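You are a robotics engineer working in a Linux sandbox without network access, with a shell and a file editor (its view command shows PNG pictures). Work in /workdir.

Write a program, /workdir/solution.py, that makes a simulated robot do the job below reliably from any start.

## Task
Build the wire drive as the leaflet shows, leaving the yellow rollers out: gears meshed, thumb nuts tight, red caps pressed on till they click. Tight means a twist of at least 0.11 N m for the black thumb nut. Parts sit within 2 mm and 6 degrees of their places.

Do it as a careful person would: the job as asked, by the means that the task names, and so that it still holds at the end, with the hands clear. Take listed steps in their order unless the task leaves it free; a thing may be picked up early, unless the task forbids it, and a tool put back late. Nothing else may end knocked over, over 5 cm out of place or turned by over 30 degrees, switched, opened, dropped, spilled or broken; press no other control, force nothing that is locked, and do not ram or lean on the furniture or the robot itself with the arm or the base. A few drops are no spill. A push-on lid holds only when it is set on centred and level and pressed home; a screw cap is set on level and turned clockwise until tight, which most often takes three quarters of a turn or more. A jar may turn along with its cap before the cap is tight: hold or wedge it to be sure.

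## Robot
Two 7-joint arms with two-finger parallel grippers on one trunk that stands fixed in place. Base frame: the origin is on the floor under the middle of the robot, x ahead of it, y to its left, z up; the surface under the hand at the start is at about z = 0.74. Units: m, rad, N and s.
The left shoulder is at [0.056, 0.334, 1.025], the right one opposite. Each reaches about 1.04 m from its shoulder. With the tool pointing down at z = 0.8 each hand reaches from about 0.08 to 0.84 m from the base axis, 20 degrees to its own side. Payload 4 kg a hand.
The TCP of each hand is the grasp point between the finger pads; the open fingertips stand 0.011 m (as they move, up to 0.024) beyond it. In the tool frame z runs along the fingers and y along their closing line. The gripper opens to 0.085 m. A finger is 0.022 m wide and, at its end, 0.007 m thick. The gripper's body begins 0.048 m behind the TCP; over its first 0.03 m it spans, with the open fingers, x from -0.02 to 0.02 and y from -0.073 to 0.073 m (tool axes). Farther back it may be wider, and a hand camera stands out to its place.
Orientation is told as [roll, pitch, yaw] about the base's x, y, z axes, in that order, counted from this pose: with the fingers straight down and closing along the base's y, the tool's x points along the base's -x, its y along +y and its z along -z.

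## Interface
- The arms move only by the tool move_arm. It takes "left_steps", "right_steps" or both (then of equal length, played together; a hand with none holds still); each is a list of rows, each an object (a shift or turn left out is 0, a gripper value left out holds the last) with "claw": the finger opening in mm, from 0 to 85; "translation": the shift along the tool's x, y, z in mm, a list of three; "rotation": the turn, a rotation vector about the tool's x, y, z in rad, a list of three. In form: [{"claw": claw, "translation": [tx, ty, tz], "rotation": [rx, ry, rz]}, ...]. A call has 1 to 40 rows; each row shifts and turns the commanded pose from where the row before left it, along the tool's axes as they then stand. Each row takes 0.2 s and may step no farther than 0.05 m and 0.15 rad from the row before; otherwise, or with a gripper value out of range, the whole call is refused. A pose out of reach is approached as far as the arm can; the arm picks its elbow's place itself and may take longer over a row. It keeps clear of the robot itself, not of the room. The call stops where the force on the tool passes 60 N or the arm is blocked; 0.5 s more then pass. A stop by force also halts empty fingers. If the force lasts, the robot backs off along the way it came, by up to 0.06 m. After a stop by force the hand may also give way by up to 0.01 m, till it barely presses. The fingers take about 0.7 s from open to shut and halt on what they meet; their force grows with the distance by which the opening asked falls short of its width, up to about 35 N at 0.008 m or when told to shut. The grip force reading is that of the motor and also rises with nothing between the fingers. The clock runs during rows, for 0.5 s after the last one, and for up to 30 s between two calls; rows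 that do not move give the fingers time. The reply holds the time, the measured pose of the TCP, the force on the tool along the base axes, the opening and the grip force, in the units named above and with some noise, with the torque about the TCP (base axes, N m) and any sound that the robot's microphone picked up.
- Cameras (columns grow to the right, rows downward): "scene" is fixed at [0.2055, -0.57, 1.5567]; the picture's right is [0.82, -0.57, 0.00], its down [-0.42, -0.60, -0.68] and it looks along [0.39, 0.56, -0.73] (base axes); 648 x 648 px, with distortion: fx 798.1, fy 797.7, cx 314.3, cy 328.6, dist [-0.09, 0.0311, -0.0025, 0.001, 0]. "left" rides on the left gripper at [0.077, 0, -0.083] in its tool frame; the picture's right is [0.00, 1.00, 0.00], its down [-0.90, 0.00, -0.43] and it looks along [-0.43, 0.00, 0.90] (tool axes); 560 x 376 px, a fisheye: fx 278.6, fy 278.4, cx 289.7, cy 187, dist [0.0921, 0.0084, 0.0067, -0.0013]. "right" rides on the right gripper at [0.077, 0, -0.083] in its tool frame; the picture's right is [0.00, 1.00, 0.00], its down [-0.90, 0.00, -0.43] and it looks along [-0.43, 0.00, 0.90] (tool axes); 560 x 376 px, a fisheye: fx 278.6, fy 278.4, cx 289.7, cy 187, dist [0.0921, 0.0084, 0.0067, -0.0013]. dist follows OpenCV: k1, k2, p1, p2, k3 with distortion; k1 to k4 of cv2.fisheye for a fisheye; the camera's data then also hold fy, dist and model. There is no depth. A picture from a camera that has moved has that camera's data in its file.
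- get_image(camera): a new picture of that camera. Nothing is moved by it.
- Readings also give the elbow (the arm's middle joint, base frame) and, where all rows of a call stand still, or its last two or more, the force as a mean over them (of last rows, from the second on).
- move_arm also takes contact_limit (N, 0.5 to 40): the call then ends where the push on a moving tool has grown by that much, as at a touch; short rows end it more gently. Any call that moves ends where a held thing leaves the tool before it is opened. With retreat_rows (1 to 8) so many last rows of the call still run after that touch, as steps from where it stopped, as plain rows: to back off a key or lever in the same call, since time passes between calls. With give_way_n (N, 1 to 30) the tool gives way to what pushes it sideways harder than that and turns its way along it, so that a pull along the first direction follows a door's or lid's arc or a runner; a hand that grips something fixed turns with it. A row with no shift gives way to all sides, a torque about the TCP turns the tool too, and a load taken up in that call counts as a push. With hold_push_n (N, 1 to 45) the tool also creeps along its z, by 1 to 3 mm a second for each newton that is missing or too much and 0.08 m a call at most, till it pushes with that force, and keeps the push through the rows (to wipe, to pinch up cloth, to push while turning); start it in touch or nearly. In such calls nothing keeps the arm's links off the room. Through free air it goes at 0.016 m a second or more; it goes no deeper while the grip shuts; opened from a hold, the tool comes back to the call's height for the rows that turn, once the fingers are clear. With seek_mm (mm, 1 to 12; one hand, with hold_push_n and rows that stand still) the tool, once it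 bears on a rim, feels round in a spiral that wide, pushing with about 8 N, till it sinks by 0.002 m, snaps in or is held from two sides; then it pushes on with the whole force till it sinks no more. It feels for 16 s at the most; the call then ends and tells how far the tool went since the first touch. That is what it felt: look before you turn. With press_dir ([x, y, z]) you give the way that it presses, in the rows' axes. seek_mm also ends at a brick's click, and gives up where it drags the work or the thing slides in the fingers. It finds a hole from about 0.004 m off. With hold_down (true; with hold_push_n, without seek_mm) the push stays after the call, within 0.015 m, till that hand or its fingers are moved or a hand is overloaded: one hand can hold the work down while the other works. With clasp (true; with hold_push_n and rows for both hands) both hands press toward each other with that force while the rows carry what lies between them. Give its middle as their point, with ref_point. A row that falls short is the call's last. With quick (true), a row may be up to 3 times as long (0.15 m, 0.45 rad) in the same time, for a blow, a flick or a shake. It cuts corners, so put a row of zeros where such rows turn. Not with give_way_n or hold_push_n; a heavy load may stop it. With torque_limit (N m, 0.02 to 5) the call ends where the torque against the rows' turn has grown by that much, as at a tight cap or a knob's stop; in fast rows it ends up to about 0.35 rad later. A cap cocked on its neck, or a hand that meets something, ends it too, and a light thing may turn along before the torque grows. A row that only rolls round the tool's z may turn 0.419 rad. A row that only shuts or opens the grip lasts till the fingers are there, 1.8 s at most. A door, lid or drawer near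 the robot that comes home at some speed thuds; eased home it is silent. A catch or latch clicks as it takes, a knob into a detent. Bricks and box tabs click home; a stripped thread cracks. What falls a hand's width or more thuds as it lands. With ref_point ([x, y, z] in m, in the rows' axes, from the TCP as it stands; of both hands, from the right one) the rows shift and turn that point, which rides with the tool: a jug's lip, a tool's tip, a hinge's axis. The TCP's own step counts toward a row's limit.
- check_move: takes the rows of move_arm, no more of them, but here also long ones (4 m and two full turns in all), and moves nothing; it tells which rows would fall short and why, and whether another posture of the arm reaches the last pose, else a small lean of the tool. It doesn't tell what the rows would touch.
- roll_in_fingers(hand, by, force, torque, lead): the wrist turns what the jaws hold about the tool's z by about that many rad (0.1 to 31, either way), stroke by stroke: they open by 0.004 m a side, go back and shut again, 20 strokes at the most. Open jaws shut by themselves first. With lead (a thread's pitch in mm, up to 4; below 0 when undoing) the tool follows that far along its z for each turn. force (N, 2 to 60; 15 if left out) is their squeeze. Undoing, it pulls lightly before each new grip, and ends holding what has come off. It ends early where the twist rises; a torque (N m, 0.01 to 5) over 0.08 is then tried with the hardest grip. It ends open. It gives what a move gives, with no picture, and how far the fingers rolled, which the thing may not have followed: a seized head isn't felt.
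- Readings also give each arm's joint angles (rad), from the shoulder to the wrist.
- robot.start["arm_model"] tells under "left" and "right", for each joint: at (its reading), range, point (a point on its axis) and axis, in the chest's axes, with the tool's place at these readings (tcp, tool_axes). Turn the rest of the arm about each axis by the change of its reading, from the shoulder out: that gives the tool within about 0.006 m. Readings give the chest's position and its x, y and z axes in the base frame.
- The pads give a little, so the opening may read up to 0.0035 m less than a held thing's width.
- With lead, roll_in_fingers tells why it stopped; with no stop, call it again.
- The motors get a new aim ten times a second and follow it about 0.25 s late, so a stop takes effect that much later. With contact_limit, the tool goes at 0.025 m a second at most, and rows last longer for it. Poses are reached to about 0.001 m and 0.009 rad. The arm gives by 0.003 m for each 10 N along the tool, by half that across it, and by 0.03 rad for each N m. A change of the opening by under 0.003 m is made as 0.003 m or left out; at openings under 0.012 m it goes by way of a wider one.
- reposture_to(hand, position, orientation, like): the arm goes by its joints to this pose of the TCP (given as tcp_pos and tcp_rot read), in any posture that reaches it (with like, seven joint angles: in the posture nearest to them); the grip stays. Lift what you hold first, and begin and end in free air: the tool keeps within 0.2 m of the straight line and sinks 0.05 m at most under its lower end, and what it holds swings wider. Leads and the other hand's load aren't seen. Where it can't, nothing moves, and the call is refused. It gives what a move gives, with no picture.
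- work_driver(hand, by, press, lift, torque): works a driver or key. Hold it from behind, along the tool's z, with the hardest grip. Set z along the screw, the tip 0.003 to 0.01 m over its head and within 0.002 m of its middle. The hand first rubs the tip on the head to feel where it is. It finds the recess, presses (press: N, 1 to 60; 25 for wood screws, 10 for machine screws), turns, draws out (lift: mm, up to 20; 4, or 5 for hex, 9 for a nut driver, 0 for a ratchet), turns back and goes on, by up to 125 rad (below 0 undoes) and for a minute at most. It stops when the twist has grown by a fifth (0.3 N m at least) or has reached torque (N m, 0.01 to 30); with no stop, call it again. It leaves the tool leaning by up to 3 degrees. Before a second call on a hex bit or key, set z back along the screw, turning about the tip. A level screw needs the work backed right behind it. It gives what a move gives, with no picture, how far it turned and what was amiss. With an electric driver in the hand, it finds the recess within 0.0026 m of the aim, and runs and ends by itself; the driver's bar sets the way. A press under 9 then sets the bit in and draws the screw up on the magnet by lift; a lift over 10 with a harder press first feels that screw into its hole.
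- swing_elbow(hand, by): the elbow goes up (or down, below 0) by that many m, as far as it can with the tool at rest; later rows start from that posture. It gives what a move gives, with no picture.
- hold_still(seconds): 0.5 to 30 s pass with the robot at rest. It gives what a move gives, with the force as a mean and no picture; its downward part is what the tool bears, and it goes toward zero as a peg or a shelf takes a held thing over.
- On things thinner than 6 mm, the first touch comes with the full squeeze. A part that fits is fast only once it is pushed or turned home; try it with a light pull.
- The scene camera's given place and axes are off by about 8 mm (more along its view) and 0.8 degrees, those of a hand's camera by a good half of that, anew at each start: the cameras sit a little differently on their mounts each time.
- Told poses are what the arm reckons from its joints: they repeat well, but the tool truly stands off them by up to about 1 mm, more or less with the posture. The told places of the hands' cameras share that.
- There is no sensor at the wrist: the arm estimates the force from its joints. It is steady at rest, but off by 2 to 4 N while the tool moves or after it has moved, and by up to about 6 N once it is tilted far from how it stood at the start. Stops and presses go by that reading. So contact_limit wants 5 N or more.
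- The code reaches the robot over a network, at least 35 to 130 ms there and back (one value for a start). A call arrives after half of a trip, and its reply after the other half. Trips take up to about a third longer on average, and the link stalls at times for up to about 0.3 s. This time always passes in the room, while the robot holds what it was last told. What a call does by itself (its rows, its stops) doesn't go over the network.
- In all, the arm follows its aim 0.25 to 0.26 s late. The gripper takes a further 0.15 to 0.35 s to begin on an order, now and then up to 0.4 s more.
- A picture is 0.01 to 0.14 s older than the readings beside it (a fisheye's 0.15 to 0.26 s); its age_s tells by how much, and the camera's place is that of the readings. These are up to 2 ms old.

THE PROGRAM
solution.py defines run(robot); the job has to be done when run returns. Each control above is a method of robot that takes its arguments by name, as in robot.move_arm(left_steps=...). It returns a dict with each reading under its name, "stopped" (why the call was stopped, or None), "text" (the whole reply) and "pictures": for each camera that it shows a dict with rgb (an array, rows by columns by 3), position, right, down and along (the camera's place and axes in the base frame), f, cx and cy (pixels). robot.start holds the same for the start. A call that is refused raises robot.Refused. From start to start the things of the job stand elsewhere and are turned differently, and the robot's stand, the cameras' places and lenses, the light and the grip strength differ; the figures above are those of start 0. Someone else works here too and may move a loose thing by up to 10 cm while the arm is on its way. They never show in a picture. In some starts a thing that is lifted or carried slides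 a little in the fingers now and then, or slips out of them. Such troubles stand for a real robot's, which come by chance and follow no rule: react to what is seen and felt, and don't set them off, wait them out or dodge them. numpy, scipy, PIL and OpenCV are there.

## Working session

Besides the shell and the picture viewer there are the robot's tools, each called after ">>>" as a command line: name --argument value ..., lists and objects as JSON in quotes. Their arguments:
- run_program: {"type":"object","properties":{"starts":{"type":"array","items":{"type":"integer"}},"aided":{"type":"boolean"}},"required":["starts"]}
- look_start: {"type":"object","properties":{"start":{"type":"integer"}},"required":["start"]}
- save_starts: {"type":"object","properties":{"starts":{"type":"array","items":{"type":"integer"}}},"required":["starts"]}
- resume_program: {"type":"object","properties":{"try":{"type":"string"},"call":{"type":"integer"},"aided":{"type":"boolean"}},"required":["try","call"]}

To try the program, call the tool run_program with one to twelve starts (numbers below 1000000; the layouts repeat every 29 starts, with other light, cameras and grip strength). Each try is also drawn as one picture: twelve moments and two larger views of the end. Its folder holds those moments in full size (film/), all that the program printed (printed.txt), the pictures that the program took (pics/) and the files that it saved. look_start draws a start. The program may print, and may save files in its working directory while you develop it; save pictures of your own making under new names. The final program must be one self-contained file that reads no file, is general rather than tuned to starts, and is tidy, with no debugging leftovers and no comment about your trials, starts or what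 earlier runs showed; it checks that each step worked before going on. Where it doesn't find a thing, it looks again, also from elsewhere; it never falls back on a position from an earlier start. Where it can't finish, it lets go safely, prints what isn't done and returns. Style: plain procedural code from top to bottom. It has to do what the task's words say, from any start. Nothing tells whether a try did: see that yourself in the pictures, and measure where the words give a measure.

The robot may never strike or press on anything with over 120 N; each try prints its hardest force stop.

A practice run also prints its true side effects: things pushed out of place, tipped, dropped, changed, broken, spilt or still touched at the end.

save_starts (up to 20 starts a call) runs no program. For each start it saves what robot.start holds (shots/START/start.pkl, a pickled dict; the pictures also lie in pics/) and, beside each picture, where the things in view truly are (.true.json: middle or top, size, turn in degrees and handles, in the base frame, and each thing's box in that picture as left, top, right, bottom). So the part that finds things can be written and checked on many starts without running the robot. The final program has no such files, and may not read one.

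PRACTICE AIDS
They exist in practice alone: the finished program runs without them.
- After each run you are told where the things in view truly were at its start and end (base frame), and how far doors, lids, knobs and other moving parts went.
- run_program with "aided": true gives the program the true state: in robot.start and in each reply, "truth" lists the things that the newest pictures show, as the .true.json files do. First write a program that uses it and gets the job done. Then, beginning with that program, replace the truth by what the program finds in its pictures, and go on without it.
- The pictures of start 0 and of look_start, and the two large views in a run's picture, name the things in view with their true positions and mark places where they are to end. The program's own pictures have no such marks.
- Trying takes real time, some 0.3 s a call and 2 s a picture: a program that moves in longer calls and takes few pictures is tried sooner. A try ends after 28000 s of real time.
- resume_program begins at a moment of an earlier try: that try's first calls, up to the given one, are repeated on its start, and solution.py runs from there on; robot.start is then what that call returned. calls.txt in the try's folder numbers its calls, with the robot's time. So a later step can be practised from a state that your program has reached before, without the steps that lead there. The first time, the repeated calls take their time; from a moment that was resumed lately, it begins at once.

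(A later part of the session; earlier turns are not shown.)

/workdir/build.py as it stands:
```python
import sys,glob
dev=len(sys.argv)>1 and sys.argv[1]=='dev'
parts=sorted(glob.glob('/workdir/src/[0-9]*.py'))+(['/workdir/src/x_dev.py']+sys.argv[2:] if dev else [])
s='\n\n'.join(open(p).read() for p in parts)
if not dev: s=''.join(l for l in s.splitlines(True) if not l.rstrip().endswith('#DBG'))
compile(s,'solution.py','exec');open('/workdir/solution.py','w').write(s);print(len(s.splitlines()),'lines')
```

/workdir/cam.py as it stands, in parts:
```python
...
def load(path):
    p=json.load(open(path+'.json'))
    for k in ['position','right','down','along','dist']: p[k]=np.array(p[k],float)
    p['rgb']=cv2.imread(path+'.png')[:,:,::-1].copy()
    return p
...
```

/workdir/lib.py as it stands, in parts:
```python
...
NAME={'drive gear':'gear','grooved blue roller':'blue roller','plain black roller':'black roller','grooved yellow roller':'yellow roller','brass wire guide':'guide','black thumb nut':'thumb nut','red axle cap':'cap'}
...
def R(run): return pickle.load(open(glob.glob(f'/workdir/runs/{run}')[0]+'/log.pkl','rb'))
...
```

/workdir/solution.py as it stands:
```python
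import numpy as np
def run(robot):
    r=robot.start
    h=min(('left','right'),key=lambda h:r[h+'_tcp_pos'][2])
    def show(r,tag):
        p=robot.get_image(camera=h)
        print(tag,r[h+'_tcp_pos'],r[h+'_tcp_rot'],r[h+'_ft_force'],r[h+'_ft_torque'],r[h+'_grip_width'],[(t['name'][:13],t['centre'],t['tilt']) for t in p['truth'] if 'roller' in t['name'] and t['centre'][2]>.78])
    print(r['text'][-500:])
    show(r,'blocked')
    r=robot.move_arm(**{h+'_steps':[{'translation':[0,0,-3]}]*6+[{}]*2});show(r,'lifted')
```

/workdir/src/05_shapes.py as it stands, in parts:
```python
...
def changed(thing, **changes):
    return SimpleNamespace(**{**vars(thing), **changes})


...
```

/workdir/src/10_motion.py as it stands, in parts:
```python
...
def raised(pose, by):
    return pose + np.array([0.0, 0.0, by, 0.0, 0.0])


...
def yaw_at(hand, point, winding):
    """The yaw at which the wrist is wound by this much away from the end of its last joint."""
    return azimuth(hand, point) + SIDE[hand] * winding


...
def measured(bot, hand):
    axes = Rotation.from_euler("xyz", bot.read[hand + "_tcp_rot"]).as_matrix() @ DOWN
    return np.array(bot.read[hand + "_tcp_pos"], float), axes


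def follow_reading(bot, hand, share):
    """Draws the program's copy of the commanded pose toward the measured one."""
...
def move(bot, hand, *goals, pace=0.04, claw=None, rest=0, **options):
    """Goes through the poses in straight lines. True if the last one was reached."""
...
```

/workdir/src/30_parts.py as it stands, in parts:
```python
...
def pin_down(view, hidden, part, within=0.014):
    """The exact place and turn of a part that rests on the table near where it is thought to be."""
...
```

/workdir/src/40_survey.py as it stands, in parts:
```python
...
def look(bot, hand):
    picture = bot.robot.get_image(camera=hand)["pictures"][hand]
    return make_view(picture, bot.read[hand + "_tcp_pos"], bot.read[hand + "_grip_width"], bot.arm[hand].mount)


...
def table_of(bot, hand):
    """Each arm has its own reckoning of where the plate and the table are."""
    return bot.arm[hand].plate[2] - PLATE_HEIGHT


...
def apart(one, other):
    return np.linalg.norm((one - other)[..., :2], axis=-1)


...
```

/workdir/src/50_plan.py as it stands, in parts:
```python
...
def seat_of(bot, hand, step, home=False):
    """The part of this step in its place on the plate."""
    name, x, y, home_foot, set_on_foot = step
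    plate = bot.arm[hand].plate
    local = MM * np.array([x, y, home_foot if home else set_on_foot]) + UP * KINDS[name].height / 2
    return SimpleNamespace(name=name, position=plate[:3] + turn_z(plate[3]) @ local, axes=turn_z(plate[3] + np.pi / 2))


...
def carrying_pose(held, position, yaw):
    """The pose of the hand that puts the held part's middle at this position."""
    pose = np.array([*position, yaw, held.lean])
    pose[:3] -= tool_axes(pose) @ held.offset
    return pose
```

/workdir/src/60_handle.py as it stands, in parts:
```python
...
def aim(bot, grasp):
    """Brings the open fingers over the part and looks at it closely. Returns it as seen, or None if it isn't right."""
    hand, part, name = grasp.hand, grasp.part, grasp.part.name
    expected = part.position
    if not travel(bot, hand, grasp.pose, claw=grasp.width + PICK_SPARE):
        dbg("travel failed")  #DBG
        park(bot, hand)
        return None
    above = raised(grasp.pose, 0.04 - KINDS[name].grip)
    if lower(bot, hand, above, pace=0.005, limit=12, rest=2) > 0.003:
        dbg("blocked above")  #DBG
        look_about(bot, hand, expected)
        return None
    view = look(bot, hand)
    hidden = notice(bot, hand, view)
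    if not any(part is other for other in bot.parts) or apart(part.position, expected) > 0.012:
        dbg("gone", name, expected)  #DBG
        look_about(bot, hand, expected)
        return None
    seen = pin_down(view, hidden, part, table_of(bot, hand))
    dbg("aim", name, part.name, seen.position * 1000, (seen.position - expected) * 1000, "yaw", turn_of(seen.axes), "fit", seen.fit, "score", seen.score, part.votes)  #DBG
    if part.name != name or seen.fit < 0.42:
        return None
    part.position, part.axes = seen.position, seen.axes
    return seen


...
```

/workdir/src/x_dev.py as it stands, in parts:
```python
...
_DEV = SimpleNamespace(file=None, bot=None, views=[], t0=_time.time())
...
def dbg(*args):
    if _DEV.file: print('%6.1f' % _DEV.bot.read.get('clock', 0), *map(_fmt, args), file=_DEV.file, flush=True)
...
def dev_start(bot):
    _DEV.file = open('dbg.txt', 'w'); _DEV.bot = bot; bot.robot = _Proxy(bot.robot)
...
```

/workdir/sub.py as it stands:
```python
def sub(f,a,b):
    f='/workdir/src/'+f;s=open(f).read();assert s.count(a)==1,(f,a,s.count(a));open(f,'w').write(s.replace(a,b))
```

```bash
cd /workdir && cat t_pin.py dl.sh sub.py data.py truthlib.py mont.py; ls runs; ls runs/013_start9; ls start0 start0/pics
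```

```text
from lib import *
import collections
F=collections.defaultdict(list);rng=np.random.default_rng(0);t0=time.time();n=0
def test(tag,v,H,t,tb,off):
    global n;n+=1
    nm=NAME[t['name']];c=np.array([*t['centre'][:2],tb+KINDS[nm].height/2])
    p=pin_down(v,H,SimpleNamespace(name=nm,position=c+[*rng.uniform(-.005,.005,2),0],axes=np.eye(3)))
    e=apart(p.position-off,c)*1e3;ye=abs(wrap(np.degrees(turn_of(p.axes))-t['yaw'],180)) if nm=='guide' else 0
    F[nm].append((e,p.fit,p.score,ye))
    if e>2.2 or ye>5 or p.fit<.55: print(tag,nm,'err %.1f yaw %.0f fit %.2f score %.2f'%(e,ye,p.fit,p.score))
    for o in {'gear':['black roller'],'black roller':['gear','thumb nut'],'thumb nut':['gear']}.get(nm,[]):
        q=pin_down(v,H,SimpleNamespace(name=o,position=np.array([*c[:2],tb+KINDS[o].height/2]),axes=np.eye(3)));F[nm+' as '+o].append((0,q.fit,q.score,0))
for s in STARTS:
    for i,l in enumerate(log(s)):
        if l[3]=='above':
            t=[u for u in l[4]['truth'] if u['name']==l[4]['thing']['name'] and np.linalg.norm(np.array(u['centre'])-l[4]['thing']['centre'])<.002]
            if t: v=W(s,i);p=CAL[s,l[0]][0];test((s,i),v,HID(s,i,v),t[0],p[2]-.046,np.r_[p[:2]-truth(s)[1]-[.525,-.01],0])
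for run in sorted(glob.glob('runs/01[23]_start*')):
    run=run[5:];s=int(run.split('start')[1])
    for i,l in enumerate(R(run)['views']):
        if l['by'][-1]=='aim':
            v=RV(run,i);b=RB(run,i);p=b.arm[b.busy].plate;t=min([t for t in l['truth'] if t['name'] in NAME],key=lambda t:apart(np.array(t['centre']),v.tcp))
            if apart(np.array(t['centre']),v.tcp)<.02: test((run,i),v,cover(v,own_hand(v)+fixture(b,b.busy),2),t,p[2]-.046,np.r_[p[:2]-truth(s)[1]-[.525,-.01],0])
for k,a in F.items(): a=np.array(a);print('%-26s'%k,len(a),'err',np.percentile(a[:,0],[50,100]),'fit',np.percentile(a[:,1],[0,5,50,95,100]),'score',np.percentile(a[:,2],[0,5,50,95,100]))
print((time.time()-t0)/n)
#!/bin/bash
grep -v "   view" $1/dbg.txt | sed -e "s/, [a-z]* joints allow a turn about the tool's z of: \[[^]]*\]//; s/[a-z]* joints allow a turn about the tool's z of: \[[^]]*\]\(, \)\?//" | grep -v "{}$" | cut -c1-${2:-200}
def sub(f,a,b):
    f='/workdir/src/'+f;s=open(f).read();assert s.count(a)==1,(f,a,s.count(a));open(f,'w').write(s.replace(a,b))
import pickle,glob,numpy as np,functools
@functools.lru_cache(None)
def log(s):
    return pickle.load(open(glob.glob(f'/workdir/runs/01[01]_start{s}/log.pkl')[0],'rb'))
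STARTS=[1,2,3,5,7,9,12,14,17,20,22,28]
import json,numpy as np
def truth(s):
    s%=29;T={}
    for c in ['scene','left','right']:
        for t in json.load(open(f'/workdir/shots/{s}/pics/000_{c}.true.json'))['things']:
            T[(t['name'],tuple(t['centre']))]=t
    y0=np.array(min(t['centre'][:2] for t in T.values() if 'yellow' in t['name']))-[0.475,-0.27]
    return [t for t in T.values() if t['name'].split()[-1] in('gear','roller','guide','nut','cap')],y0
import sys,cv2,numpy as np
def mont(files,out,cols=2,scale=1.0,crop=None,label=True):
    ims=[]
    for f in files:
        im=cv2.imread(f) if isinstance(f,str) else f
        if crop: im=im[crop[1]:crop[3],crop[0]:crop[2]]
        im=cv2.resize(im,None,fx=scale,fy=scale,interpolation=cv2.INTER_CUBIC if scale>1 else cv2.INTER_AREA)
        if label and isinstance(f,str): cv2.putText(im,f.split('/')[-1][:-4],(3,15),0,0.5,(255,255,0),1)
        ims.append(im)
    H=max(i.shape[0] for i in ims);W=max(i.shape[1] for i in ims)
    ims=[np.pad(i,((0,H-i.shape[0]),(0,W-i.shape[1]),(0,0))) for i in ims]
    while len(ims)%cols: ims.append(np.zeros_like(ims[0]))
    cv2.imwrite(out,np.vstack([np.hstack(ims[i:i+cols]) for i in range(0,len(ims),cols)]))
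if __name__=='__main__':
    crop=None if sys.argv[4]=='-' else list(map(int,sys.argv[4].split(',')))
    mont(sys.argv[5:],sys.argv[1],int(sys.argv[2]),float(sys.argv[3]),crop)
003_start0
004_start0
005_start0
006_start0
007_start0
008_start0
009_start0
010_start1
010_start22
011_start12
011_start14
011_start17
011_start2
011_start20
011_start28
011_start3
011_start5
011_start7
011_start9
012_start0
013_start14
013_start17
013_start20
013_start22
013_start28
013_start3
013_start7
013_start9
014_start28
015_start9
016_start3
calls.txt
dbg.txt
film
film.png
log.pkl
pics
printed.txt
solution.py
start0:
pics

start0/pics:
000_left.json
000_left.png
000_right.json
000_right.png
000_scene.json
000_scene.png
```

View /workdir/start0/pics/000_scene.png

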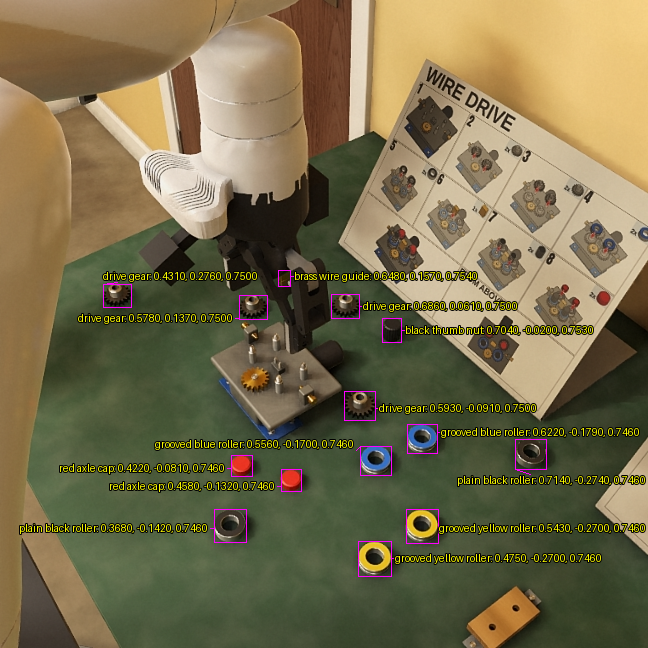

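```bash
cd /workdir && python3 - <<'E'
from sub import sub
sub('60_handle.py',"    seen = pin_down(view, hidden, part, table_of(bot, hand))\n","    seen = pin_down(view, hidden, changed(part, position=np.array([*part.position[:2], table_of(bot, hand) + KINDS[part.name].height / 2])))\n")
s=open('t_pin.py').read()
s=s.replace("t=min([t for t in l['truth'] if t['name'] in NAME],key=lambda t:apart(np.array(t['centre']),v.tcp))\n            if apart","t=min([t for t in (l['truth'] or []) if t['name'] in NAME],key=lambda t:apart(np.array(t['centre']),v.tcp),default=None)\n            if t and apart")
open('t_pin.py','w').write(s)
E
python3 build.py; python3 t_pin.py
```

```text
1190 lines
('013_start7', 37) blue roller err 0.7 yaw 0 fit 0.55 score 0.34
blue roller                36 err [0.54 1.19] fit [0.55 0.63 0.82 0.87 0.89] score [0.34 0.37 0.55 0.58 0.6 ]
gear                       77 err [0.53 1.52] fit [0.78 0.87 0.9  0.93 0.94] score [0.31 0.33 0.39 0.45 0.48]
gear as black roller       77 err [0. 0.] fit [0.28 0.31 0.4  0.49 0.55] score [0.08 0.1  0.12 0.15 0.16]
black roller               32 err [0.66 1.14] fit [0.58 0.66 0.75 0.83 0.86] score [0.31 0.33 0.36 0.41 0.43]
black roller as gear       32 err [0. 0.] fit [0.28 0.31 0.37 0.43 0.49] score [0.08 0.09 0.1  0.12 0.14]
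black roller as thumb nut  32 err [0. 0.] fit [0.38 0.4  0.48 0.57 0.57] score [0.18 0.18 0.23 0.28 0.3 ]
guide                      17 err [0.73 1.13] fit [0.86 0.87 0.95 0.98 0.99] score [0.42 0.43 0.48 0.6  0.63]
thumb nut                  36 err [0.73 1.2 ] fit [0.57 0.6  0.68 0.77 0.79] score [0.19 0.2  0.35 0.43 0.43]
thumb nut as gear          36 err [0. 0.] fit [0.18 0.2  0.24 0.36 0.38] score [0.06 0.07 0.08 0.12 0.13]
cap                        23 err [0.73 1.35] fit [0.82 0.85 0.92 0.99 0.99] score [0.45 0.48 0.53 0.55 0.56]
0.22028787966767047
```

```bash
cd /workdir && grep -h "inspect (" runs/013_start{9,14,20,22,17}/dbg.txt | cut -c1-120 | awk '{$1="";print}' | sort | head -70; ./dl.sh runs/013_start22 150 | sed -n 1,400p | grep -v "^.*part " | grep -B6 -A3 "left the tool" | cut -c1-170
```

```text
 inspect ('black roller', 18, -30, 8, 8) [ 0.041 0.256 -1.31 ] 0.001 0.627
 inspect ('black roller', 18, -30, 8, 8) [ 0.276 0.017 -1.26 ] 0.001 0.686
 inspect ('black roller', 18, -30, 8, 8) [ 0.344 -0.22 -1.685] 0.002 0.627
 inspect ('black roller', 18, -30, 8, 8) [ 0.376 0.306 -1.518] 0.007 0.682
 inspect ('black roller', 18, -30, 8, 8) [ 0.511 -0.095 -0.88 ] -0.000 0.682
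 inspect ('black roller', 18, 30, 8, 8) [ 0.444 0.137 -1.558] -0.002 0.655
 inspect ('black roller', 18, 30, 8, 8) [ 0.471 0.235 -0.18 ] 0.001 0.616
 inspect ('black roller', 18, 30, 8, 8) [ 0.483 -0.307 0.079] 0.003 0.580
 inspect ('black roller', 18, 30, 8, 8) [ 0.648 -0.181 0.518] -0.003 0.678
 inspect ('black roller', 18, 30, 8, 8) [0.422 0.108 0.501] -0.001 0.612
 inspect ('blue roller', -18, -30, 8, 8) [ 0.189 0.231 -0.205] -0.002 0.914
 inspect ('blue roller', -18, -30, 8, 8) [ 0.209 -0.203 0.354] -0.001 0.910
 inspect ('blue roller', -18, -30, 8, 8) [ 0.268 -0.069 0.291] -0.002 0.902
 inspect ('blue roller', -18, -30, 8, 8) [-0.283 -0.619 0.197] -0.002 0.914
 inspect ('blue roller', -18, -30, 8, 8) [0.088 0.086 0.407] -0.004 0.788
 inspect ('blue roller', -18, 30, 8, 8) [ 0.042 -0.359 0.244] -0.003 0.839
 inspect ('blue roller', -18, 30, 8, 8) [ 0.468 -0.167 0.446] -0.001 0.902
 inspect ('blue roller', -18, 30, 8, 8) [-0.027 -0.02 0.013] -0.001 0.886
 inspect ('blue roller', -18, 30, 8, 8) [0.109 0.06 0.598] -0.002 0.863
 inspect ('blue roller', -18, 30, 8, 8) [0.243 0.414 0.284] 0.005 0.918
 inspect ('cap', 18, -30, 20.8, 21.8) [ 0.11 -0.098 -0.191] -0.000 0.924
 inspect ('cap', 18, -30, 20.8, 21.8) [-0.058 0.07 0.567] 0.002 0.937
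 inspect ('cap', 18, -30, 20.8, 21.8) [-0.105 0.088 0.479] 0.000 0.975
 inspect ('cap', 18, -30, 20.8, 21.8) [-0.139 0.1 0.571] 0.000 0.962
 inspect ('cap', 18, -30, 20.8, 21.8) [-0.302 0.043 0.064] 0.000 0.886
 inspect ('cap', 18, 30, 20.8, 21.8) [ 0.061 -0.268 0.177] 0.000 0.937
 inspect ('cap', 18, 30, 20.8, 21.8) [ 0.435 -0.226 0.234] -0.001 0.949
 inspect ('cap', 18, 30, 20.8, 21.8) [-0.079 -0.399 0.164] -0.002 0.987
 inspect ('cap', 18, 30, 20.8, 21.8) [-0.15 -0.186 0.158] 0.002 0.987
 inspect ('cap', 18, 30, 20.8, 21.8) [0.035 0.435 0.397] 0.000 0.937
 inspect ('gear', -18, -30, 0, 0) [ 0.229 0.031 -0.077] -0.004 0.821
 inspect ('gear', -18, -30, 0, 0) [ 0.247 0.097 -0.642] 0.064 0.831
 inspect ('gear', -18, -30, 0, 0) [-0.267 -0.252 0.529] -0.008 0.840
 inspect ('gear', -18, -30, 0, 0) [0.167 0.096 0.566] -0.003 0.866
 inspect ('gear', -18, -30, 0, 0) [0.228 0.236 0.25 ] -0.001 0.878
 inspect ('gear', -18, 30, 0, 0) [ 0.225 0.173 -0.141] 0.030 0.856
 inspect ('gear', -18, 30, 0, 0) [ 0.239 -0.273 -0.14 ] 0.008 0.840
 inspect ('gear', -18, 30, 0, 0) [ 0.272 -0.397 -0.217] -0.013 0.840
 inspect ('gear', -18, 30, 0, 0) [-0.129 0.069 0.13 ] -0.007 0.894
 inspect ('gear', -18, 30, 0, 0) [-0.32 0.311 0.103] -0.002 0.808
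 inspect ('gear', 18, -30, 0, 0) [ 0.101 -0.066 -0.256] 0.000 0.867
 inspect ('gear', 18, -30, 0, 0) [ 0.116 0.151 -0.007] -0.047 0.824
 inspect ('gear', 18, -30, 0, 0) [ 0.125 -0.028 0.019] 0.012 0.857
 inspect ('gear', 18, -30, 0, 0) [ 0.17 -0.054 -0.043] 0.004 0.886
 inspect ('gear', 18, -30, 0, 0) [ 0.267 -0.224 0.114] -0.004 0.859
 inspect ('gear', 18, 30, 0, 0) [ 0.129 -0.128 0.265] -0.064 0.654
 inspect ('gear', 18, 30, 0, 0) [ 0.306 0.18 -0.272] 0.001 0.847
 inspect ('gear', 18, 30, 0, 0) [-0.013 -0.159 -0.265] -0.067 0.875
 inspect ('gear', 18, 30, 0, 0) [-0.047 -0.195 0.03 ] 0.015 0.882
 inspect ('gear', 18, 30, 0, 0) [0.101 0.083 0.232] -0.000 0.848
 inspect ('guide', 0, 0, 8, 8) [ 0.056 0.001 -0.204] 0.003 0.934
 inspect ('guide', 0, 0, 8, 8) [ 0.241 0.017 -0.026] 0.021 0.928
 inspect ('guide', 0, 0, 8, 8) [ 0.472 -0.182 -0.443] 0.026 0.895
 inspect ('guide', 0, 0, 8, 8) [-0.034 -0.02 0.133] 0.040 1.000
 inspect ('guide', 0, 0, 8, 8) [-0.26 0.046 -0.511] 0.004 0.921
 inspect ('thumb nut', -18, -30, 20.8, 27.3) [ 0.047 -0.145 0.411] -0.000 0.695
 inspect ('thumb nut', -18, -30, 20.8, 27.3) [ 0.304 -0.199 0.281] -0.003 0.714
 inspect ('thumb nut', -18, -30, 20.8, 27.3) [-0.061 -0.318 -0.135] -0.004 0.767
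 inspect ('thumb nut', -18, -30, 20.8, 27.3) [-0.277 -0.161 0.032] 0.006 0.724
 inspect ('thumb nut', -18, -30, 20.8, 27.3) [0.373 0.211 0.678] -0.003 0.718
 inspect ('thumb nut', -18, 30, 20.8, 27.3) [ 0.076 -0.251 -0.082] -0.009 0.705
 inspect ('thumb nut', -18, 30, 20.8, 27.3) [ 0.097 -0.082 -0.26 ] -0.010 0.790
 inspect ('thumb nut', -18, 30, 20.8, 27.3) [-0.072 -0.253 -0.166] 0.006 0.777
 inspect ('thumb nut', -18, 30, 20.8, 27.3) [-0.151 -0.284 -0.446] -0.010 0.802
 inspect ('thumb nut', -18, 30, 20.8, 27.3) [-0.196 -0.202 0.252] 0.000 0.718
 235.2 gap 0.300 [0.329 0.095] [0.7, -0.6, 2.8]
 239.7 inspect ('blue roller', -18, 30, 8, 8) [0.109 0.06  0.598] -0.002 0.863
 239.7 PICK blue roller left [ 0.756  0.061  0.767  0.    -0.3  ] direct False free 6.000 cost 10.094
 247.1 aim blue roller blue roller [763.512  60.507 745.288] [ 0.414 -0.29   0.   ] yaw 0.005 fit 0.789 score 0.679 {blue roller: 3.988}
 251.4 down err [ 0.241 -0.307 -1.094]
 252.8 held 0.036 offset [ 0.16  -0.007 22.05 ] shift [ 0.142 -0.169 -0.044] twist -0.001 fit 0.766
 252.8    call 139 move_arm {stopped: stopped in row 6 (left hand): the held thing left the tool; the commanded pose is now the measured one, stopped 
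 259.0 PICK blue roller left [ 0.793  0.101  0.767  0.    -0.3  ] direct False free 6.000 cost 10.289
 265.4 aim blue roller blue roller [801.668 100.976 745.288] [2.009 0.052 0.   ] yaw -0.004 fit 0.742 score 0.540 {blue roller: 0.521}
 269.8 down err [ 0.385  0.624 -0.394]
--
 355.2 inspect ('black roller', 18, 30, 8, 8) [ 0.648 -0.181  0.518] -0.003 0.678
 355.2 PICK black roller right [ 0.695 -0.052  0.766 -0.65   0.   ] direct False free 6.000 cost 9.149
 373.4 aim black roller black roller [696.917 -53.842 745.996] [ 1.427 -1.619  0.708] yaw -0.018 fit 0.749 score 0.820 {black roller: 9.159}
 377.9 down err [ 0.083 -0.158 -1.087]
 379.3 held 0.035 offset [ 0.072  0.31  19.704] shift [-0.13   0.234  0.   ] twist -0.003 fit 0.616
 381.3 set down [ 0.48   0.04   0.766 -0.26   0.   ]
 381.3    call 207 move_arm {stopped: stopped in row 6 (right hand): the held thing left the tool; the commanded pose is now the measured one, heard: 
 388.5 PICK black roller left [0.476 0.04  0.767 0.39  0.   ] direct True free 6.000 cost 3.447
 400.9 aim black roller black roller [475.481  40.312 745.288] [-0.266  0.288 -0.708] yaw -0.021 fit 0.737 score 0.730 {black roller: 1.232}
 405.3 down err [-0.381 -0.112 -0.379]
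--
 968.2 inspect ('cap', 18, 30, 20.8, 21.8) [ 0.061 -0.268  0.177] 0.000 0.937
 968.2 PICK cap left [0.606 0.242 0.768 1.69  0.45 ] direct False free 5.958 cost 10.737
 978.1 aim cap cap [606.147 232.089 745.288] [-0.773  0.72   0.   ] yaw -0.006 fit 0.886 score 0.831 {cap: 4.183}
 983.1 down err [-0.095 -0.139 -0.06 ]
 984.5 held 0.023 offset [-0.457  0.136 25.359] shift [0.251 0.158 0.122] twist -0.000 fit 0.759
 986.4 set down [0.489 0.105 0.768 0.52  0.45 ]
 989.7    call 337 move_arm {stopped: stopped in row 11 (left hand): the held thing left the tool; the commanded pose is now the measured one, stopped
1003.0 PICK cap left [0.503 0.114 0.767 0.52  0.   ] direct True free 6.000 cost 0.490
1009.5 aim cap cap [502.693 113.69  745.288] [-0.065 -0.332  0.   ] yaw -0.003 fit 0.899 score 0.853 {cap: 1.761}
1013.8 down err [ 0.107  0.01  -0.284]
```

```bash
cd /workdir && python3 - <<'E'
from lib import *
d=R('013_start7')
for t in d['views'][-1]['truth']: print(t)
print(len(d['views']),[ (i,l['by'][-1],l['call']) for i,l in enumerate(d['views'])][18:])
E
cat runs/013_start7/printed.txt; grep -h "left the tool" runs/01[23]*/dbg.txt | cut -c1-400
```

```text
{'name': 'drive gear', 'centre': [0.557, -0.04, 0.796], 'size': [0.039, 0.039, 0.02], 'yaw': 132.0, 'tilt': 0, 'foot_top_z': [0.786, 0.806]}
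{'name': 'grooved blue roller', 'centre': [0.56, -0.04, 0.807], 'size': [0.036, 0.036, 0.012], 'yaw': 24.0, 'tilt': 28, 'foot_top_z': [0.791, 0.823]}
{'name': 'drive gear', 'centre': [0.557, 0.02, 0.796], 'size': [0.039, 0.039, 0.02], 'yaw': 108.0, 'tilt': 0, 'foot_top_z': [0.786, 0.806]}
{'name': 'grooved blue roller', 'centre': [0.557, 0.02, 0.8], 'size': [0.036, 0.036, 0.012], 'yaw': 173.0, 'tilt': 0, 'foot_top_z': [0.794, 0.806]}
{'name': 'drive gear', 'centre': [0.593, 0.02, 0.796], 'size': [0.039, 0.039, 0.02], 'yaw': 21.0, 'tilt': 0, 'foot_top_z': [0.786, 0.806]}
{'name': 'plain black roller', 'centre': [0.597, -0.039, 0.808], 'size': [0.036, 0.036, 0.012], 'yaw': -91.0, 'tilt': 28, 'foot_top_z': [0.794, 0.821]}
{'name': 'drive gear', 'centre': [0.593, -0.04, 0.796], 'size': [0.039, 0.039, 0.02], 'yaw': 15.0, 'tilt': 0, 'foot_top_z': [0.786, 0.806]}
{'name': 'plain black roller', 'centre': [0.593, 0.021, 0.8], 'size': [0.036, 0.036, 0.012], 'yaw': -110.0, 'tilt': 0, 'foot_top_z': [0.794, 0.806]}
{'name': 'brass wire guide', 'centre': [0.575, -0.01, 0.808], 'size': [0.02, 0.012, 0.028], 'yaw': -90.0, 'tilt': 0, 'foot_top_z': [0.794, 0.822]}
{'name': 'black thumb nut', 'centre': [0.557, 0.02, 0.82], 'size': [0.024, 0.024, 0.026], 'yaw': 90.0, 'tilt': 0, 'foot_top_z': [0.807, 0.833]}
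{'name': 'red axle cap', 'centre': [0.806, -0.204, 0.746], 'size': [0.023, 0.023, 0.012], 'yaw': -28.0, 'tilt': 0, 'foot_top_z': [0.74, 0.752]}
{'name': 'black thumb nut', 'centre': [0.354, 0.199, 0.753], 'size': [0.024, 0.024, 0.026], 'yaw': 46.0, 'tilt': 0, 'foot_top_z': [0.74, 0.766]}
{'name': 'red axle cap', 'centre': [0.644, -0.23, 0.746], 'size': [0.023, 0.023, 0.012], 'yaw': -167.0, 'tilt': 0, 'foot_top_z': [0.74, 0.752]}
{'name': 'burnt insulator', 'centre': [0.53, -0.47, 0.746], 'size': [0.018, 0.017, 0.012], 'yaw': -90.0, 'tilt': 0, 'foot_top_z': [0.74, 0.752]}
{'name': 'grooved yellow roller', 'centre': [0.525, -0.27, 0.746], 'size': [0.036, 0.036, 0.012], 'yaw': -90.0, 'tilt': 0, 'foot_top_z': [0.74, 0.752]}
{'name': 'grooved yellow roller', 'centre': [0.593, -0.27, 0.746], 'size': [0.036, 0.036, 0.012], 'yaw': -90.0, 'tilt': 0, 'foot_top_z': [0.74, 0.752]}
54 [(18, 'look_from', 42), (19, 'look_from', 44), (20, 'aim', 49), (21, 'pick_up', 53), (22, 'inspect', 68), (23, 'aim', 74), (24, 'pick_up', 78), (25, 'inspect', 87), (26, 'aim', 93), (27, 'pick_up', 97), (28, 'inspect', 106), (29, 'aim', 110), (30, 'pick_up', 114), (31, 'inspect', 123), (32, 'aim', 129), (33, 'pick_up', 133), (34, 'inspect', 142), (35, 'aim', 148), (36, 'aim', 152), (37, 'aim', 156), (38, 'pick_up', 160), (39, 'inspect', 171), (40, 'aim', 175), (41, 'pick_up', 179), (42, 'inspect', 190), (43, 'aim', 196), (44, 'pick_up', 200), (45, 'inspect', 221), (46, 'aim', 227), (47, 'pick_up', 231), (48, 'inspect', 240), (49, 'aim', 244), (50, 'pick_up', 248), (51, 'inspect', 259), (52, 'aim', 265), (53, 'pick_up', 269)]
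Stopped, as a thumb nut doesn't get tight. Not done: thumb nut, cap, cap
real 717 s, clock 750, pictures 54
 121.6    call 72 move_arm {stopped: stopped in row 5 (left hand): the held thing left the tool; the commanded pose is now the measured one, left joints allow a turn about the tool's z of: [1.745, -6.283], heard: thud, stopped in row 5 (left hand): the held thing left the tool; the commanded pose is now the measured one}
 250.6    call 141 move_arm {stopped: stopped in row 4 (right hand): the held thing left the tool; the commanded pose is now the measured one, right joints allow a turn about the tool's z of: [6.109, -1.396], heard: thud, stopped in row 4 (right hand): the held thing left the tool; the commanded pose is now the measured one}
 252.8    call 139 move_arm {stopped: stopped in row 6 (left hand): the held thing left the tool; the commanded pose is now the measured one, stopped in row 6 (left hand): the held thing left the tool; the commanded pose is now the measured one}
 381.3    call 207 move_arm {stopped: stopped in row 6 (right hand): the held thing left the tool; the commanded pose is now the measured one, heard: thud, stopped in row 6 (right hand): the held thing left the tool; the commanded pose is now the measured one}
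 989.7    call 337 move_arm {stopped: stopped in row 11 (left hand): the held thing left the tool; the commanded pose is now the measured one, stopped in row 11 (left hand): the held thing left the tool; the commanded pose is now the measured one}
 350.2    call 187 move_arm {stopped: stopped in row 3 (left hand): the held thing left the tool; the commanded pose is now the measured one, stopped in row 3 (left hand): the held thing left the tool; the commanded pose is now the measured one}
```

```bash
cd /workdir && ./dl.sh runs/013_start7 220 | grep -v "part " | sed -n 1,200p | awk '$1>140' | cut -c1-200 | head -120
```

```text
 142.7 gap 0.101 [ 0.198 -0.3  ] [-1.9, 0.7, 1.2]
 147.0 inspect ('gear', -18, -30, 0, 0) [-0.321 -0.246  0.55 ] -0.008 0.783
 147.0 PICK gear left [0.632 0.145 0.774 0.65  0.   ] direct True free 6.000 cost 2.379
 160.6 aim gear gear [631.772 144.621 749.486] [ 0.261 -0.857  0.   ] yaw 0.056 fit 0.913 score 0.742 {gear: 6.484, thumb nut: 0.035}
 164.3 down err [-0.472 -0.221  0.137]
 165.5 held 0.019 offset [-0.694  0.034 25.013] shift [-0.054  0.252  0.   ] twist 0.003 fit 0.716
 167.3 place ('gear', 18, 30, 0, 0) [ 0.592  0.02   0.82  -0.207  0.   ] free 5.309 cost 3.669
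 172.4 entry err [ 0.252 -0.152 -0.499] [0.003, -0.001, -0.209]
 176.5 gap 0.101 [ 0.452 -0.252] [-0.8, 1.4, 2.7]
 181.1 inspect ('gear', 18, 30, 0, 0) [ 0.199 -0.241  0.321] 0.103 0.844
 181.1 PICK gear left [0.705 0.161 0.774 0.78  0.   ] direct True free 6.000 cost 2.813
 190.6 aim gear gear [703.515 159.666 749.486] [-0.991 -1.461  0.   ] yaw 0.036 fit 0.914 score 0.835 {gear: 4.740, black roller: 0.448, thumb nut: 0.013}
 194.2 down err [ 0.185 -0.366 -0.463]
 195.3 held 0.018 offset [-0.004  0.02  24.514] shift [ 0.146 -0.37   0.   ] twist 0.010 fit 0.675
 197.2 place ('gear', 18, -30, 0, 0) [ 0.593 -0.04   0.82   0.336  0.   ] free 5.437 cost 3.867
 202.0 entry err [ 0.217 -0.122 -0.8  ] [-0.002, -0.002, 0.339]
 205.9 gap 0.200 [-0.183 -0.222] [-1.5, 1.6, 3.6]
 210.0 inspect ('gear', 18, -30, 0, 0) [ 0.199 -0.15   0.041] 0.011 0.882
 210.0 PICK blue roller right [ 0.428 -0.256  0.767 -0.78   0.   ] direct True free 6.000 cost 3.706
 224.9 aim blue roller blue roller [ 428.245 -254.758  745.912] [0.053 1.575 0.   ] yaw 0.014 fit 0.859 score 0.815 {blue roller: 2.127}
 229.1 down err [ 0.455  0.058 -0.403]
 230.5 held 0.035 offset [ 0.087  0.119 20.288] shift [-0.196  0.481  0.001] twist -0.001 fit 0.812
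 232.3 place ('blue roller', -18, 30, 8, 8) [0.557 0.02  0.82  0.071 0.   ] free 2.117 cost 6.804
 237.7 entry err [-0.064 -0.009 -1.3  ] [-0.002, 0.002, 0.077]
 240.8 gap -0.100 [ 0.636 -0.409] [-2.8, -2.4, 3.7]
 244.7 inspect ('blue roller', -18, 30, 8, 8) [ 0.186 -0.342  0.52 ] 0.001 0.847
 244.7 PICK blue roller left [0.653 0.047 0.766 3.51  0.   ] direct True free 2.531 cost 8.476
 261.3 aim blue roller blue roller [655.908  48.472 745.486] [3.29  1.025 0.   ] yaw -0.002 fit 0.339 score 0.413 {blue roller: 0.225}
 261.3 PICK blue roller left [0.653 0.047 0.766 0.13  0.   ] direct True free 2.870 cost 9.016
 275.4 aim blue roller blue roller [650.991  47.137 745.486] [-1.626 -0.311  0.   ] yaw -0.018 fit 0.776 score 0.533 {blue roller: 0.270}
 275.4 replan 0.001 0.003 0.000
 275.4 PICK blue roller left [0.651 0.047 0.766 3.362 0.   ] direct True free 2.225 cost 10.446
 288.2 aim blue roller blue roller [654.603  48.515 745.486] [3.612 1.378 0.   ] yaw 0.003 fit 0.438 score 0.399 {blue roller: 0.270}
 292.7 down err [-0.003  0.185 -0.176]
 293.9 held 0.035 offset [ 0.43  -0.068 20.614] shift [ 0.446 -0.111 -0.   ] twist -0.000 fit 0.271
 295.7 place ('blue roller', -18, -30, 8, 8) [ 0.557 -0.04   0.82  -0.069  0.   ] free 2.117 cost 6.968
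 304.9 entry err [-0.614 -0.153 -0.3  ] [0.002, 0.0, -0.075]
 304.9    call 165 move_arm {stopped: stopped in row 12 (left hand): the force on the tool changed by as much as was asked; the commanded pose now lies on the row's line, as far along as the tool go, 
 307.9 gap 8.200 [ 0.686 -0.253] [0.2, 1.2, -0.5]
 307.9    call 166 move_arm {stopped: stopped in row 5 (left hand): it sank and bears again, or is held from two sides; the commanded pose is now the measured one, the left tool went since the first t
 324.4 seek [ 3.486 -0.953  0.9  ]
 325.4 gap 0.800 [ 3.186 -1.053] [-2.0, 0.7, 2.8]
 329.9 inspect ('blue roller', -18, -30, 8, 8) [-0.396 -0.523 -1.193] 0.001 0.400
 329.9 PICK black roller left [0.469 0.015 0.766 0.39  0.   ] direct True free 6.000 cost 3.122
 337.3 aim black roller black roller [468.886  14.419 745.486] [-0.12  -0.243  0.   ] yaw 0.030 fit 0.718 score 0.816 {black roller: 9.027, gear: 0.035}
 341.4 down err [ 0.014  0.081 -0.176]
 342.6 held 0.035 offset [-0.2   -0.046 20.714] shift [-0.115 -0.303  0.001] twist -0.001 fit 0.676
 344.4 place ('black roller', 18, 30, 8, 8) [ 0.593  0.02   0.82  -0.069  0.   ] free 2.722 cost 6.230
 349.0 entry err [ 0.462  0.298 -0.6  ] [0.0, 0.0, -0.07]
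 349.0    call 184 move_arm {stopped: stopped in row 13 (left hand): the force on the tool changed by as much as was asked; the commanded pose now lies on the row's line, as far along as the tool go, 
 352.3 gap 3.300 [ 0.062 -0.502] [1.1, 1.7, 0.2]
 352.3    call 185 move_arm {stopped: stopped in row 5 (left hand): it sank and bears again, or is held from two sides; the commanded pose is now the measured one, the left tool went since the first t
 361.7 seek [-1.238  0.198 -1.   ]
 362.4 gap -0.500 [-0.638  0.098] [-0.1, 3.0, 3.5]
 366.5 inspect ('black roller', 18, 30, 8, 8) [ 0.221  0.072 -0.774] 0.002 0.678
 366.5 PICK black roller right [ 0.488 -0.167  0.766 -0.65   0.   ] direct True free 6.000 cost 3.375
 380.6 aim black roller black roller [ 487.824 -167.7    745.912] [-0.081 -0.212  0.427] yaw -0.002 fit 0.663 score 0.818 {black roller: 6.064, thumb nut: 0.012}
 384.8 down err [-0.024 -0.2   -0.703]
 386.2 held 0.035 offset [ 0.067 -0.049 21.288] shift [-0.339 -0.401  0.001] twist 0.000 fit 0.616
 388.1 place ('black roller', 18, -30, 8, 8) [ 0.593 -0.04   0.821  0.071  0.   ] free 2.722 cost 6.146
 393.1 entry err [-0.025 -0.232 -0.3  ] [0.0, 0.005, 0.071]
 393.1    call 205 move_arm {stopped: stopped in row 12 (right hand): the force on the tool changed by as much as was asked; the commanded pose now lies on the row's line, as far along as the tool g, 
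 396.1 gap 7.600 [1.675 0.168] [-0.6, -0.3, 0.0]
 396.1    call 206 move_arm {stopped: stopped in row 5 (right hand): it sank and bears again, or is held from two sides; the commanded pose is now the measured one, the right tool went since the first
 403.8 seek [3.275 0.568 6.1  ]
 404.7    call 208 move_arm {stopped: stopped in row 5 (right hand): the force on the tool changed by as much as was asked; the commanded pose now lies on the row's line, as far along as the tool go, 
 406.2 gap 5.700 [2.975 0.468] [-1.5, -0.9, -0.5]
 406.2    call 209 move_arm {stopped: stopped in row 5 (right hand): it sank and bears again, or is held from two sides; the commanded pose is now the measured one, the right tool went since the first
 412.3 seek [ 1.675 -0.332  5.   ]
 413.4    call 211 move_arm {stopped: stopped in row 5 (right hand): the force on the tool changed by as much as was asked; the commanded pose now lies on the row's line, as far along as the tool go, 
 415.2 gap 5.400 [ 2.375 -0.332] [-0.9, -0.3, -0.5]
 415.2    call 212 move_arm {stopped: stopped in row 5 (right hand): it sank and bears again, or is held from two sides; the commanded pose is now the measured one, the right tool went since the first
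 423.6 seek [3.775 0.368 3.9  ]
 424.8    call 214 move_arm {stopped: stopped in row 4 (right hand): the force on the tool changed by as much as was asked; the commanded pose now lies on the row's line, as far along as the tool go, 
 426.5 gap 3.600 [3.875 0.768] [-2.0, -0.2, -0.6]
 426.5    call 215 move_arm {stopped: stopped in row 5 (right hand): it sank and bears again, or is held from two sides; the commanded pose is now the measured one, the right tool went since the first
 434.5 seek [4.675 1.168 2.4  ]
 435.6    call 217 move_arm {stopped: stopped in row 4 (right hand): the force on the tool changed by as much as was asked; the commanded pose now lies on the row's line, as far along as the tool go, 
 437.2 gap 2.500 [5.075 0.168] [-0.8, -2.7, 1.1]
 441.6 inspect ('black roller', 18, -30, 8, 8) [-0.17   0.107 -0.643] -0.001 0.533
 441.6 PICK guide left [0.513 0.27  0.78  1.56  0.   ] direct True free 6.000 cost 0.704
 455.4 aim guide guide [513.317 267.927 753.486] [ 0.374 -1.879 -0.427] yaw 1.536 fit 0.901 score 0.663 {guide: 2.931}
 459.1 down err [-0.417  0.273  0.016]
 460.4 held 0.012 offset [-0.95  -0.004 26.713] shift [-0.284 -0.463  0.   ] twist -0.004 fit 0.895
 462.3 place ('guide', 0, 0, 8, 8) [ 0.575 -0.011  0.834  1.574  0.   ] free 6.000 cost 0.599
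 467.2 entry err [-0.156  0.122 -0.698] [0.004, 0.002, 1.578]
 470.4 gap -0.298 [0.344 0.022] [-1.1, 1.7, 1.1]
 475.1 inspect ('guide', 0, 0, 8, 8) [ 0.302 -0.169  0.177] 0.020 0.849
 475.1 PICK thumb nut left [0.588 0.249 0.781 0.91  0.   ] direct True free 6.000 cost 0.057
 482.7 aim thumb nut thumb nut [587.972 249.265 752.486] [ 0.032 -0.157  0.   ] yaw 0.002 fit 0.762 score 0.862 {thumb nut: 6.761}
 485.8 down err [0.028 0.035 0.072]
 486.9 held 0.024 offset [-0.067  0.008 28.314] shift [0.03  0.064 0.   ] twist 0.002 fit 0.762
 488.8 place ('thumb nut', -18, 30, 20.8, 27.3) [0.557 0.02  0.854 0.455 0.   ] free 6.000 cost 0.096
 493.4 entry err [ 0.122 -0.278 -0.4  ] [-0.003, 0.002, 0.457]
 494.5 gap -0.900 [0.222 0.222] [-1.3, 0.5, 2.0]
 494.5    call 254 roll_in_fingers {fingers rolled: 13.614, strokes: 5}
 554.0 rolled 13.614 [ 0.557  0.021  0.852 -0.602 -0.007]
 554.0    call 255 roll_in_fingers {fingers rolled: 12.566, strokes: 5}
 613.1 rolled 12.566 [ 0.557  0.02   0.85  -0.599  0.003]
 613.1    call 256 roll_in_fingers {stopped: the twist at the wrist rose to the torque asked for, fingers rolled: 11.449, strokes: 6}
 679.8 rolled 11.449 [0.557 0.02  0.85  1.367 0.012]
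 682.4 inspect ('thumb nut', -18, 30, 20.8, 27.3) [-0.038 -0.323 -0.336] 0.007 0.771
 689.2 PICK thumb nut left [0.353 0.199 0.781 0.52  0.   ] direct True free 6.000 cost 0.580
 695.9 aim thumb nut thumb nut [354.601 198.233 752.486] [ 1.804 -0.891  0.   ] yaw -0.004 fit 0.714 score 0.754 {thumb nut: 2.875}
 698.9 down err [-1.101  0.167 -0.528]
 700.1 held 0.024 offset [-0.921  0.219 27.816] shift [-0.102  0.797 -0.003] twist 0.003 fit 0.837
 702.0 place ('thumb nut', -18, -30, 20.8, 27.3) [ 0.556 -0.041  0.854  0.35   0.   ] free 6.000 cost 0.542
 707.8 entry err [ 0.009 -0.193  2.899] [-0.003, 0.0, 0.353]
 707.8    call 274 move_arm {stopped: stopped in row 3 (left hand): the force on the tool changed by as much as was asked; the commanded pose now lies on the row's line, as far along as the tool got, 
 709.4 gap 1.199 [0.009 0.107] [-0.1, 1.3, 1.1]
 709.4    call 275 roll_in_fingers {stopped: the grip shut on nothing, fingers rolled: 1.047, strokes: 1}
 729.7 rolled 1.047 [ 0.558 -0.04   0.852  2.445 -0.005]
 729.7    call 276 roll_in_fingers {stopped: the jaws are shut, and hold nothing, fingers rolled: 0.0, strokes: 0}
 731.7 rolled 0.000 [ 0.558 -0.04   0.852  2.445 -0.005]
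 731.7    call 277 roll_in_fingers {stopped: the jaws are shut, and hold nothing, fingers rolled: 0.0, strokes: 0}
 733.8 rolled 0.000 [ 0.558 -0.04   0.852  2.445 -0.005]
 733.8    call 278 roll_in_fingers {stopped: the jaws are shut, and hold nothing, fingers rolled: 0.0, strokes: 0}
 735.8 rolled 0.000 [ 0.558 -0.04   0.852  2.445 -0.005]
 735.8    call 279 roll_in_fingers {stopped: the jaws are shut, and hold nothing, fingers rolled: 0.0, strokes: 0}
 737.9 rolled 0.000 [ 0.558 -0.04   0.852  2.445 -0.005]
```

```bash
cd /workdir && cat runs/015_start9/solution.py | tail -30; cat runs/015_start9/printed.txt | cut -c1-250; sed -n 198,206p runs/013_start7/calls.txt | cut -c1-200; grep "cal \|pinion" runs/013_start7/dbg.txt
```

```text
import numpy as np
def run(robot):
    r=robot.start
    h=min(('left','right'),key=lambda h:r[h+'_tcp_pos'][2])
    def show(r,tag):
        p=robot.get_image(camera=h)
        print(tag,r[h+'_tcp_pos'],r[h+'_tcp_rot'],r[h+'_ft_force'],r[h+'_ft_torque'],r[h+'_grip_width'],[(t['name'][:13],t['centre'],t['tilt']) for t in p['truth'] if 'roller' in t['name'] and t['centre'][2]>.78])
    print(r['text'][-500:])
    show(r,'blocked')
    r=robot.move_arm(**{h+'_steps':[{'translation':[0,0,-3]}]*6+[{}]*2});show(r,'lifted')
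0.18, -0.02]
right_grip_width: 0.0348
right_grip_force: 28.9
right_joint angles: [0.278, 1.07, -0.503, 0.908, 0.463, 1.251, 2.524]
right_elbow: [0.415, -0.2351, 1.23]
right joints allow a turn about the tool's z of: [6.109, -0.698]
chest position: [0.0001, -0.0001, 1.0246]
chest axes: [[1.0, 0.0, 0.0], [0.0, 1.0, 0.0], [0.0, 0.0, 1.0]]
stopped in row 12 (right hand): the force on the tool changed by as much as was asked; the commanded pose now lies on the row's line, as far along as the tool got
blocked [0.6439, -0.0401, 0.8255] [0.0, -0.003, 0.072] [-0.2, 0.2, 4.0] [-0.04, 0.18, -0.02] 0.0348 [('grooved blue ', [0.607, 0.02, 0.8], 0), ('grooved blue ', [0.607, -0.04, 0.8], 0), ('plain black r', [0.643, -0.04, 0.804], 10), ('plain black r', 
lifted [0.6431, -0.0401, 0.8433] [0.0, -0.003, 0.072] [0.7, 0.7, -1.3] [-0.23, 0.59, -0.17] 0.0348 [('grooved blue ', [0.607, 0.02, 0.8], 0), ('grooved blue ', [0.607, -0.04, 0.8], 0), ('plain black r', [0.643, -0.04, 0.822], 10), ('plain black r', [
198 384.8 s move_arm
199 386.2 s move_arm
200 386.2 s get_image
201 388.1 s move_arm
202 390.1 s move_arm
203 391.1 s move_arm
204 393.1 s move_arm
205 396.1 s move_arm
206 403.8 s move_arm
  28.3 cal left [574.757  -9.972 785.486   0.774] [-2.426 -3.178  9.949 -1.445  3.125 -3.036] 0.910
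  28.3 pinion -0.168
  63.3 cal right [575.015  -9.65  785.912   1.573] [-0.432  0.791  5.563 -1.318 -3.256 -2.876] 0.855
  63.3 pinion -0.321
```

```bash
cd /workdir && cat > mkexp.py <<'E'
"""usage: mkexp.py run view_index body.py  -> solution.py that restores the state of that view and runs body(bot)"""
import sys,pickle,glob,os,numpy as np,base64,zlib
run,i,body=sys.argv[1],int(sys.argv[2]),sys.argv[3]
d=pickle.load(open(f'/workdir/runs/{run}/log.pkl','rb'));l=d['views'][i]
tooth=[float(x.split()[-1]) for x in open(f'/workdir/runs/{run}/dbg.txt') if ' pinion ' in x][-1]
state=dict(cal=d['cal'],bare=d['bare'],built=l['built'],parts=l['parts'],held=l['held'],hand=l['hand'],tooth=np.radians(tooth))
src=f'''
import base64, zlib
_STATE = pickle.loads(zlib.decompress(base64.b64decode({base64.b64encode(zlib.compress(pickle.dumps(state)))!r})))
def _run(robot):
    arms = {{hand: SimpleNamespace(position=np.zeros(3), axes=DOWN, pose=np.zeros(5), plate=_STATE['cal'][hand][0], mount=_STATE['cal'][hand][1]) for hand in HANDS}}
    bot = SimpleNamespace(robot=robot, read=robot.start, arm=arms, table=arms['right'].plate[2] - PLATE_HEIGHT, busy=_STATE['hand'], held=_STATE['held'] and SimpleNamespace(**_STATE['held']),
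                          parts=[SimpleNamespace(**p) for p in _STATE['parts']], built=[SimpleNamespace(**p) for p in _STATE['built']], bare=_STATE['bare'], pinion_tooth=_STATE['tooth'])
    dev_start(bot)
    dbg(' pinion', np.degrees(bot.pinion_tooth))
    for hand in HANDS:
        arms[hand].pose[3] = yaw_at(hand, robot.start[hand + '_tcp_pos'], 2.5)
        follow_reading(bot, hand, 1)
    experiment(bot)
'''+open(body).read()
open('/workdir/exp_tmp.py','w').write(src)
os.system('python3 /workdir/build.py dev /workdir/exp_tmp.py')
E
mkdir -p exp && cat > exp/ins.py <<'E'
def true_of(bot, hand, name):
    look(bot, hand); p = measured(bot, hand)[0]
    t = min([t for t in _DEV.views[-1]['truth'] if name in t['name']], key=lambda t: np.linalg.norm(t['centre'] - p + [0, 0, .02]))
    return t['centre'], t['tilt']
def servo(bot, hand, pose, tol=0.00015):
    arm = bot.arm[hand]
    for k in range(5):
        follow_reading(bot, hand, 1)
        move(bot, hand, pose, pace=0.002)
        e = (measured(bot, hand)[0] - pose[:3])
        if np.linalg.norm(e[:2]) < tol: break
    return k, e * 1000
def experiment(bot):
    hand = 'right'; arm = bot.arm[hand]; step = STEPS[7]
    held = bot.held = SimpleNamespace(hand=hand, name='black roller', width=.0356, lean=0., offset=MM * np.array([.067, -.049, 21.288]), twist=0.)
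    pose = carrying_pose(held, seat_of(bot, hand, step).position, 0.071)
    move(bot, hand, raised(pose, .025), pace=.02)
    print(true_of(bot, hand, 'black roller'))
    for dx, dy in OFFS:
        p = pose + [dx * MM, dy * MM, 0, 0, 0]
        move(bot, hand, raised(p, .016), pace=.003)
        s = servo(bot, hand, raised(p, .0135))
        out = []
        for h in (12.5, 11.5, 10.5, 9.5):
            move(bot, hand, raised(p, h * MM), pace=.001, rest=2)
            out.append('%s F%s' % (np.round((measured(bot, hand)[0] - pose[:3]) * 1000, 1), np.array(bot.read[hand + '_ft_force'])))
        t1 = true_of(bot, hand, 'black roller')
        print('off', dx, dy, 'servo', s[0], np.round(s[1], 1), ' | '.join(out), t1)
        if t1[1] > 2: break
        move(bot, hand, raised(arm.pose, .006), pace=.002)
OFFS = [(0, 0), (.3, 0), (.6, 0), (.9, 0), (1.2, 0), (1.5, 0), (1.8, 0), (-.3, 0), (-.6, 0), (-.9, 0)]
E
python3 mkexp.py 013_start7 44 exp/ins.py
```

```text
1295 lines
```

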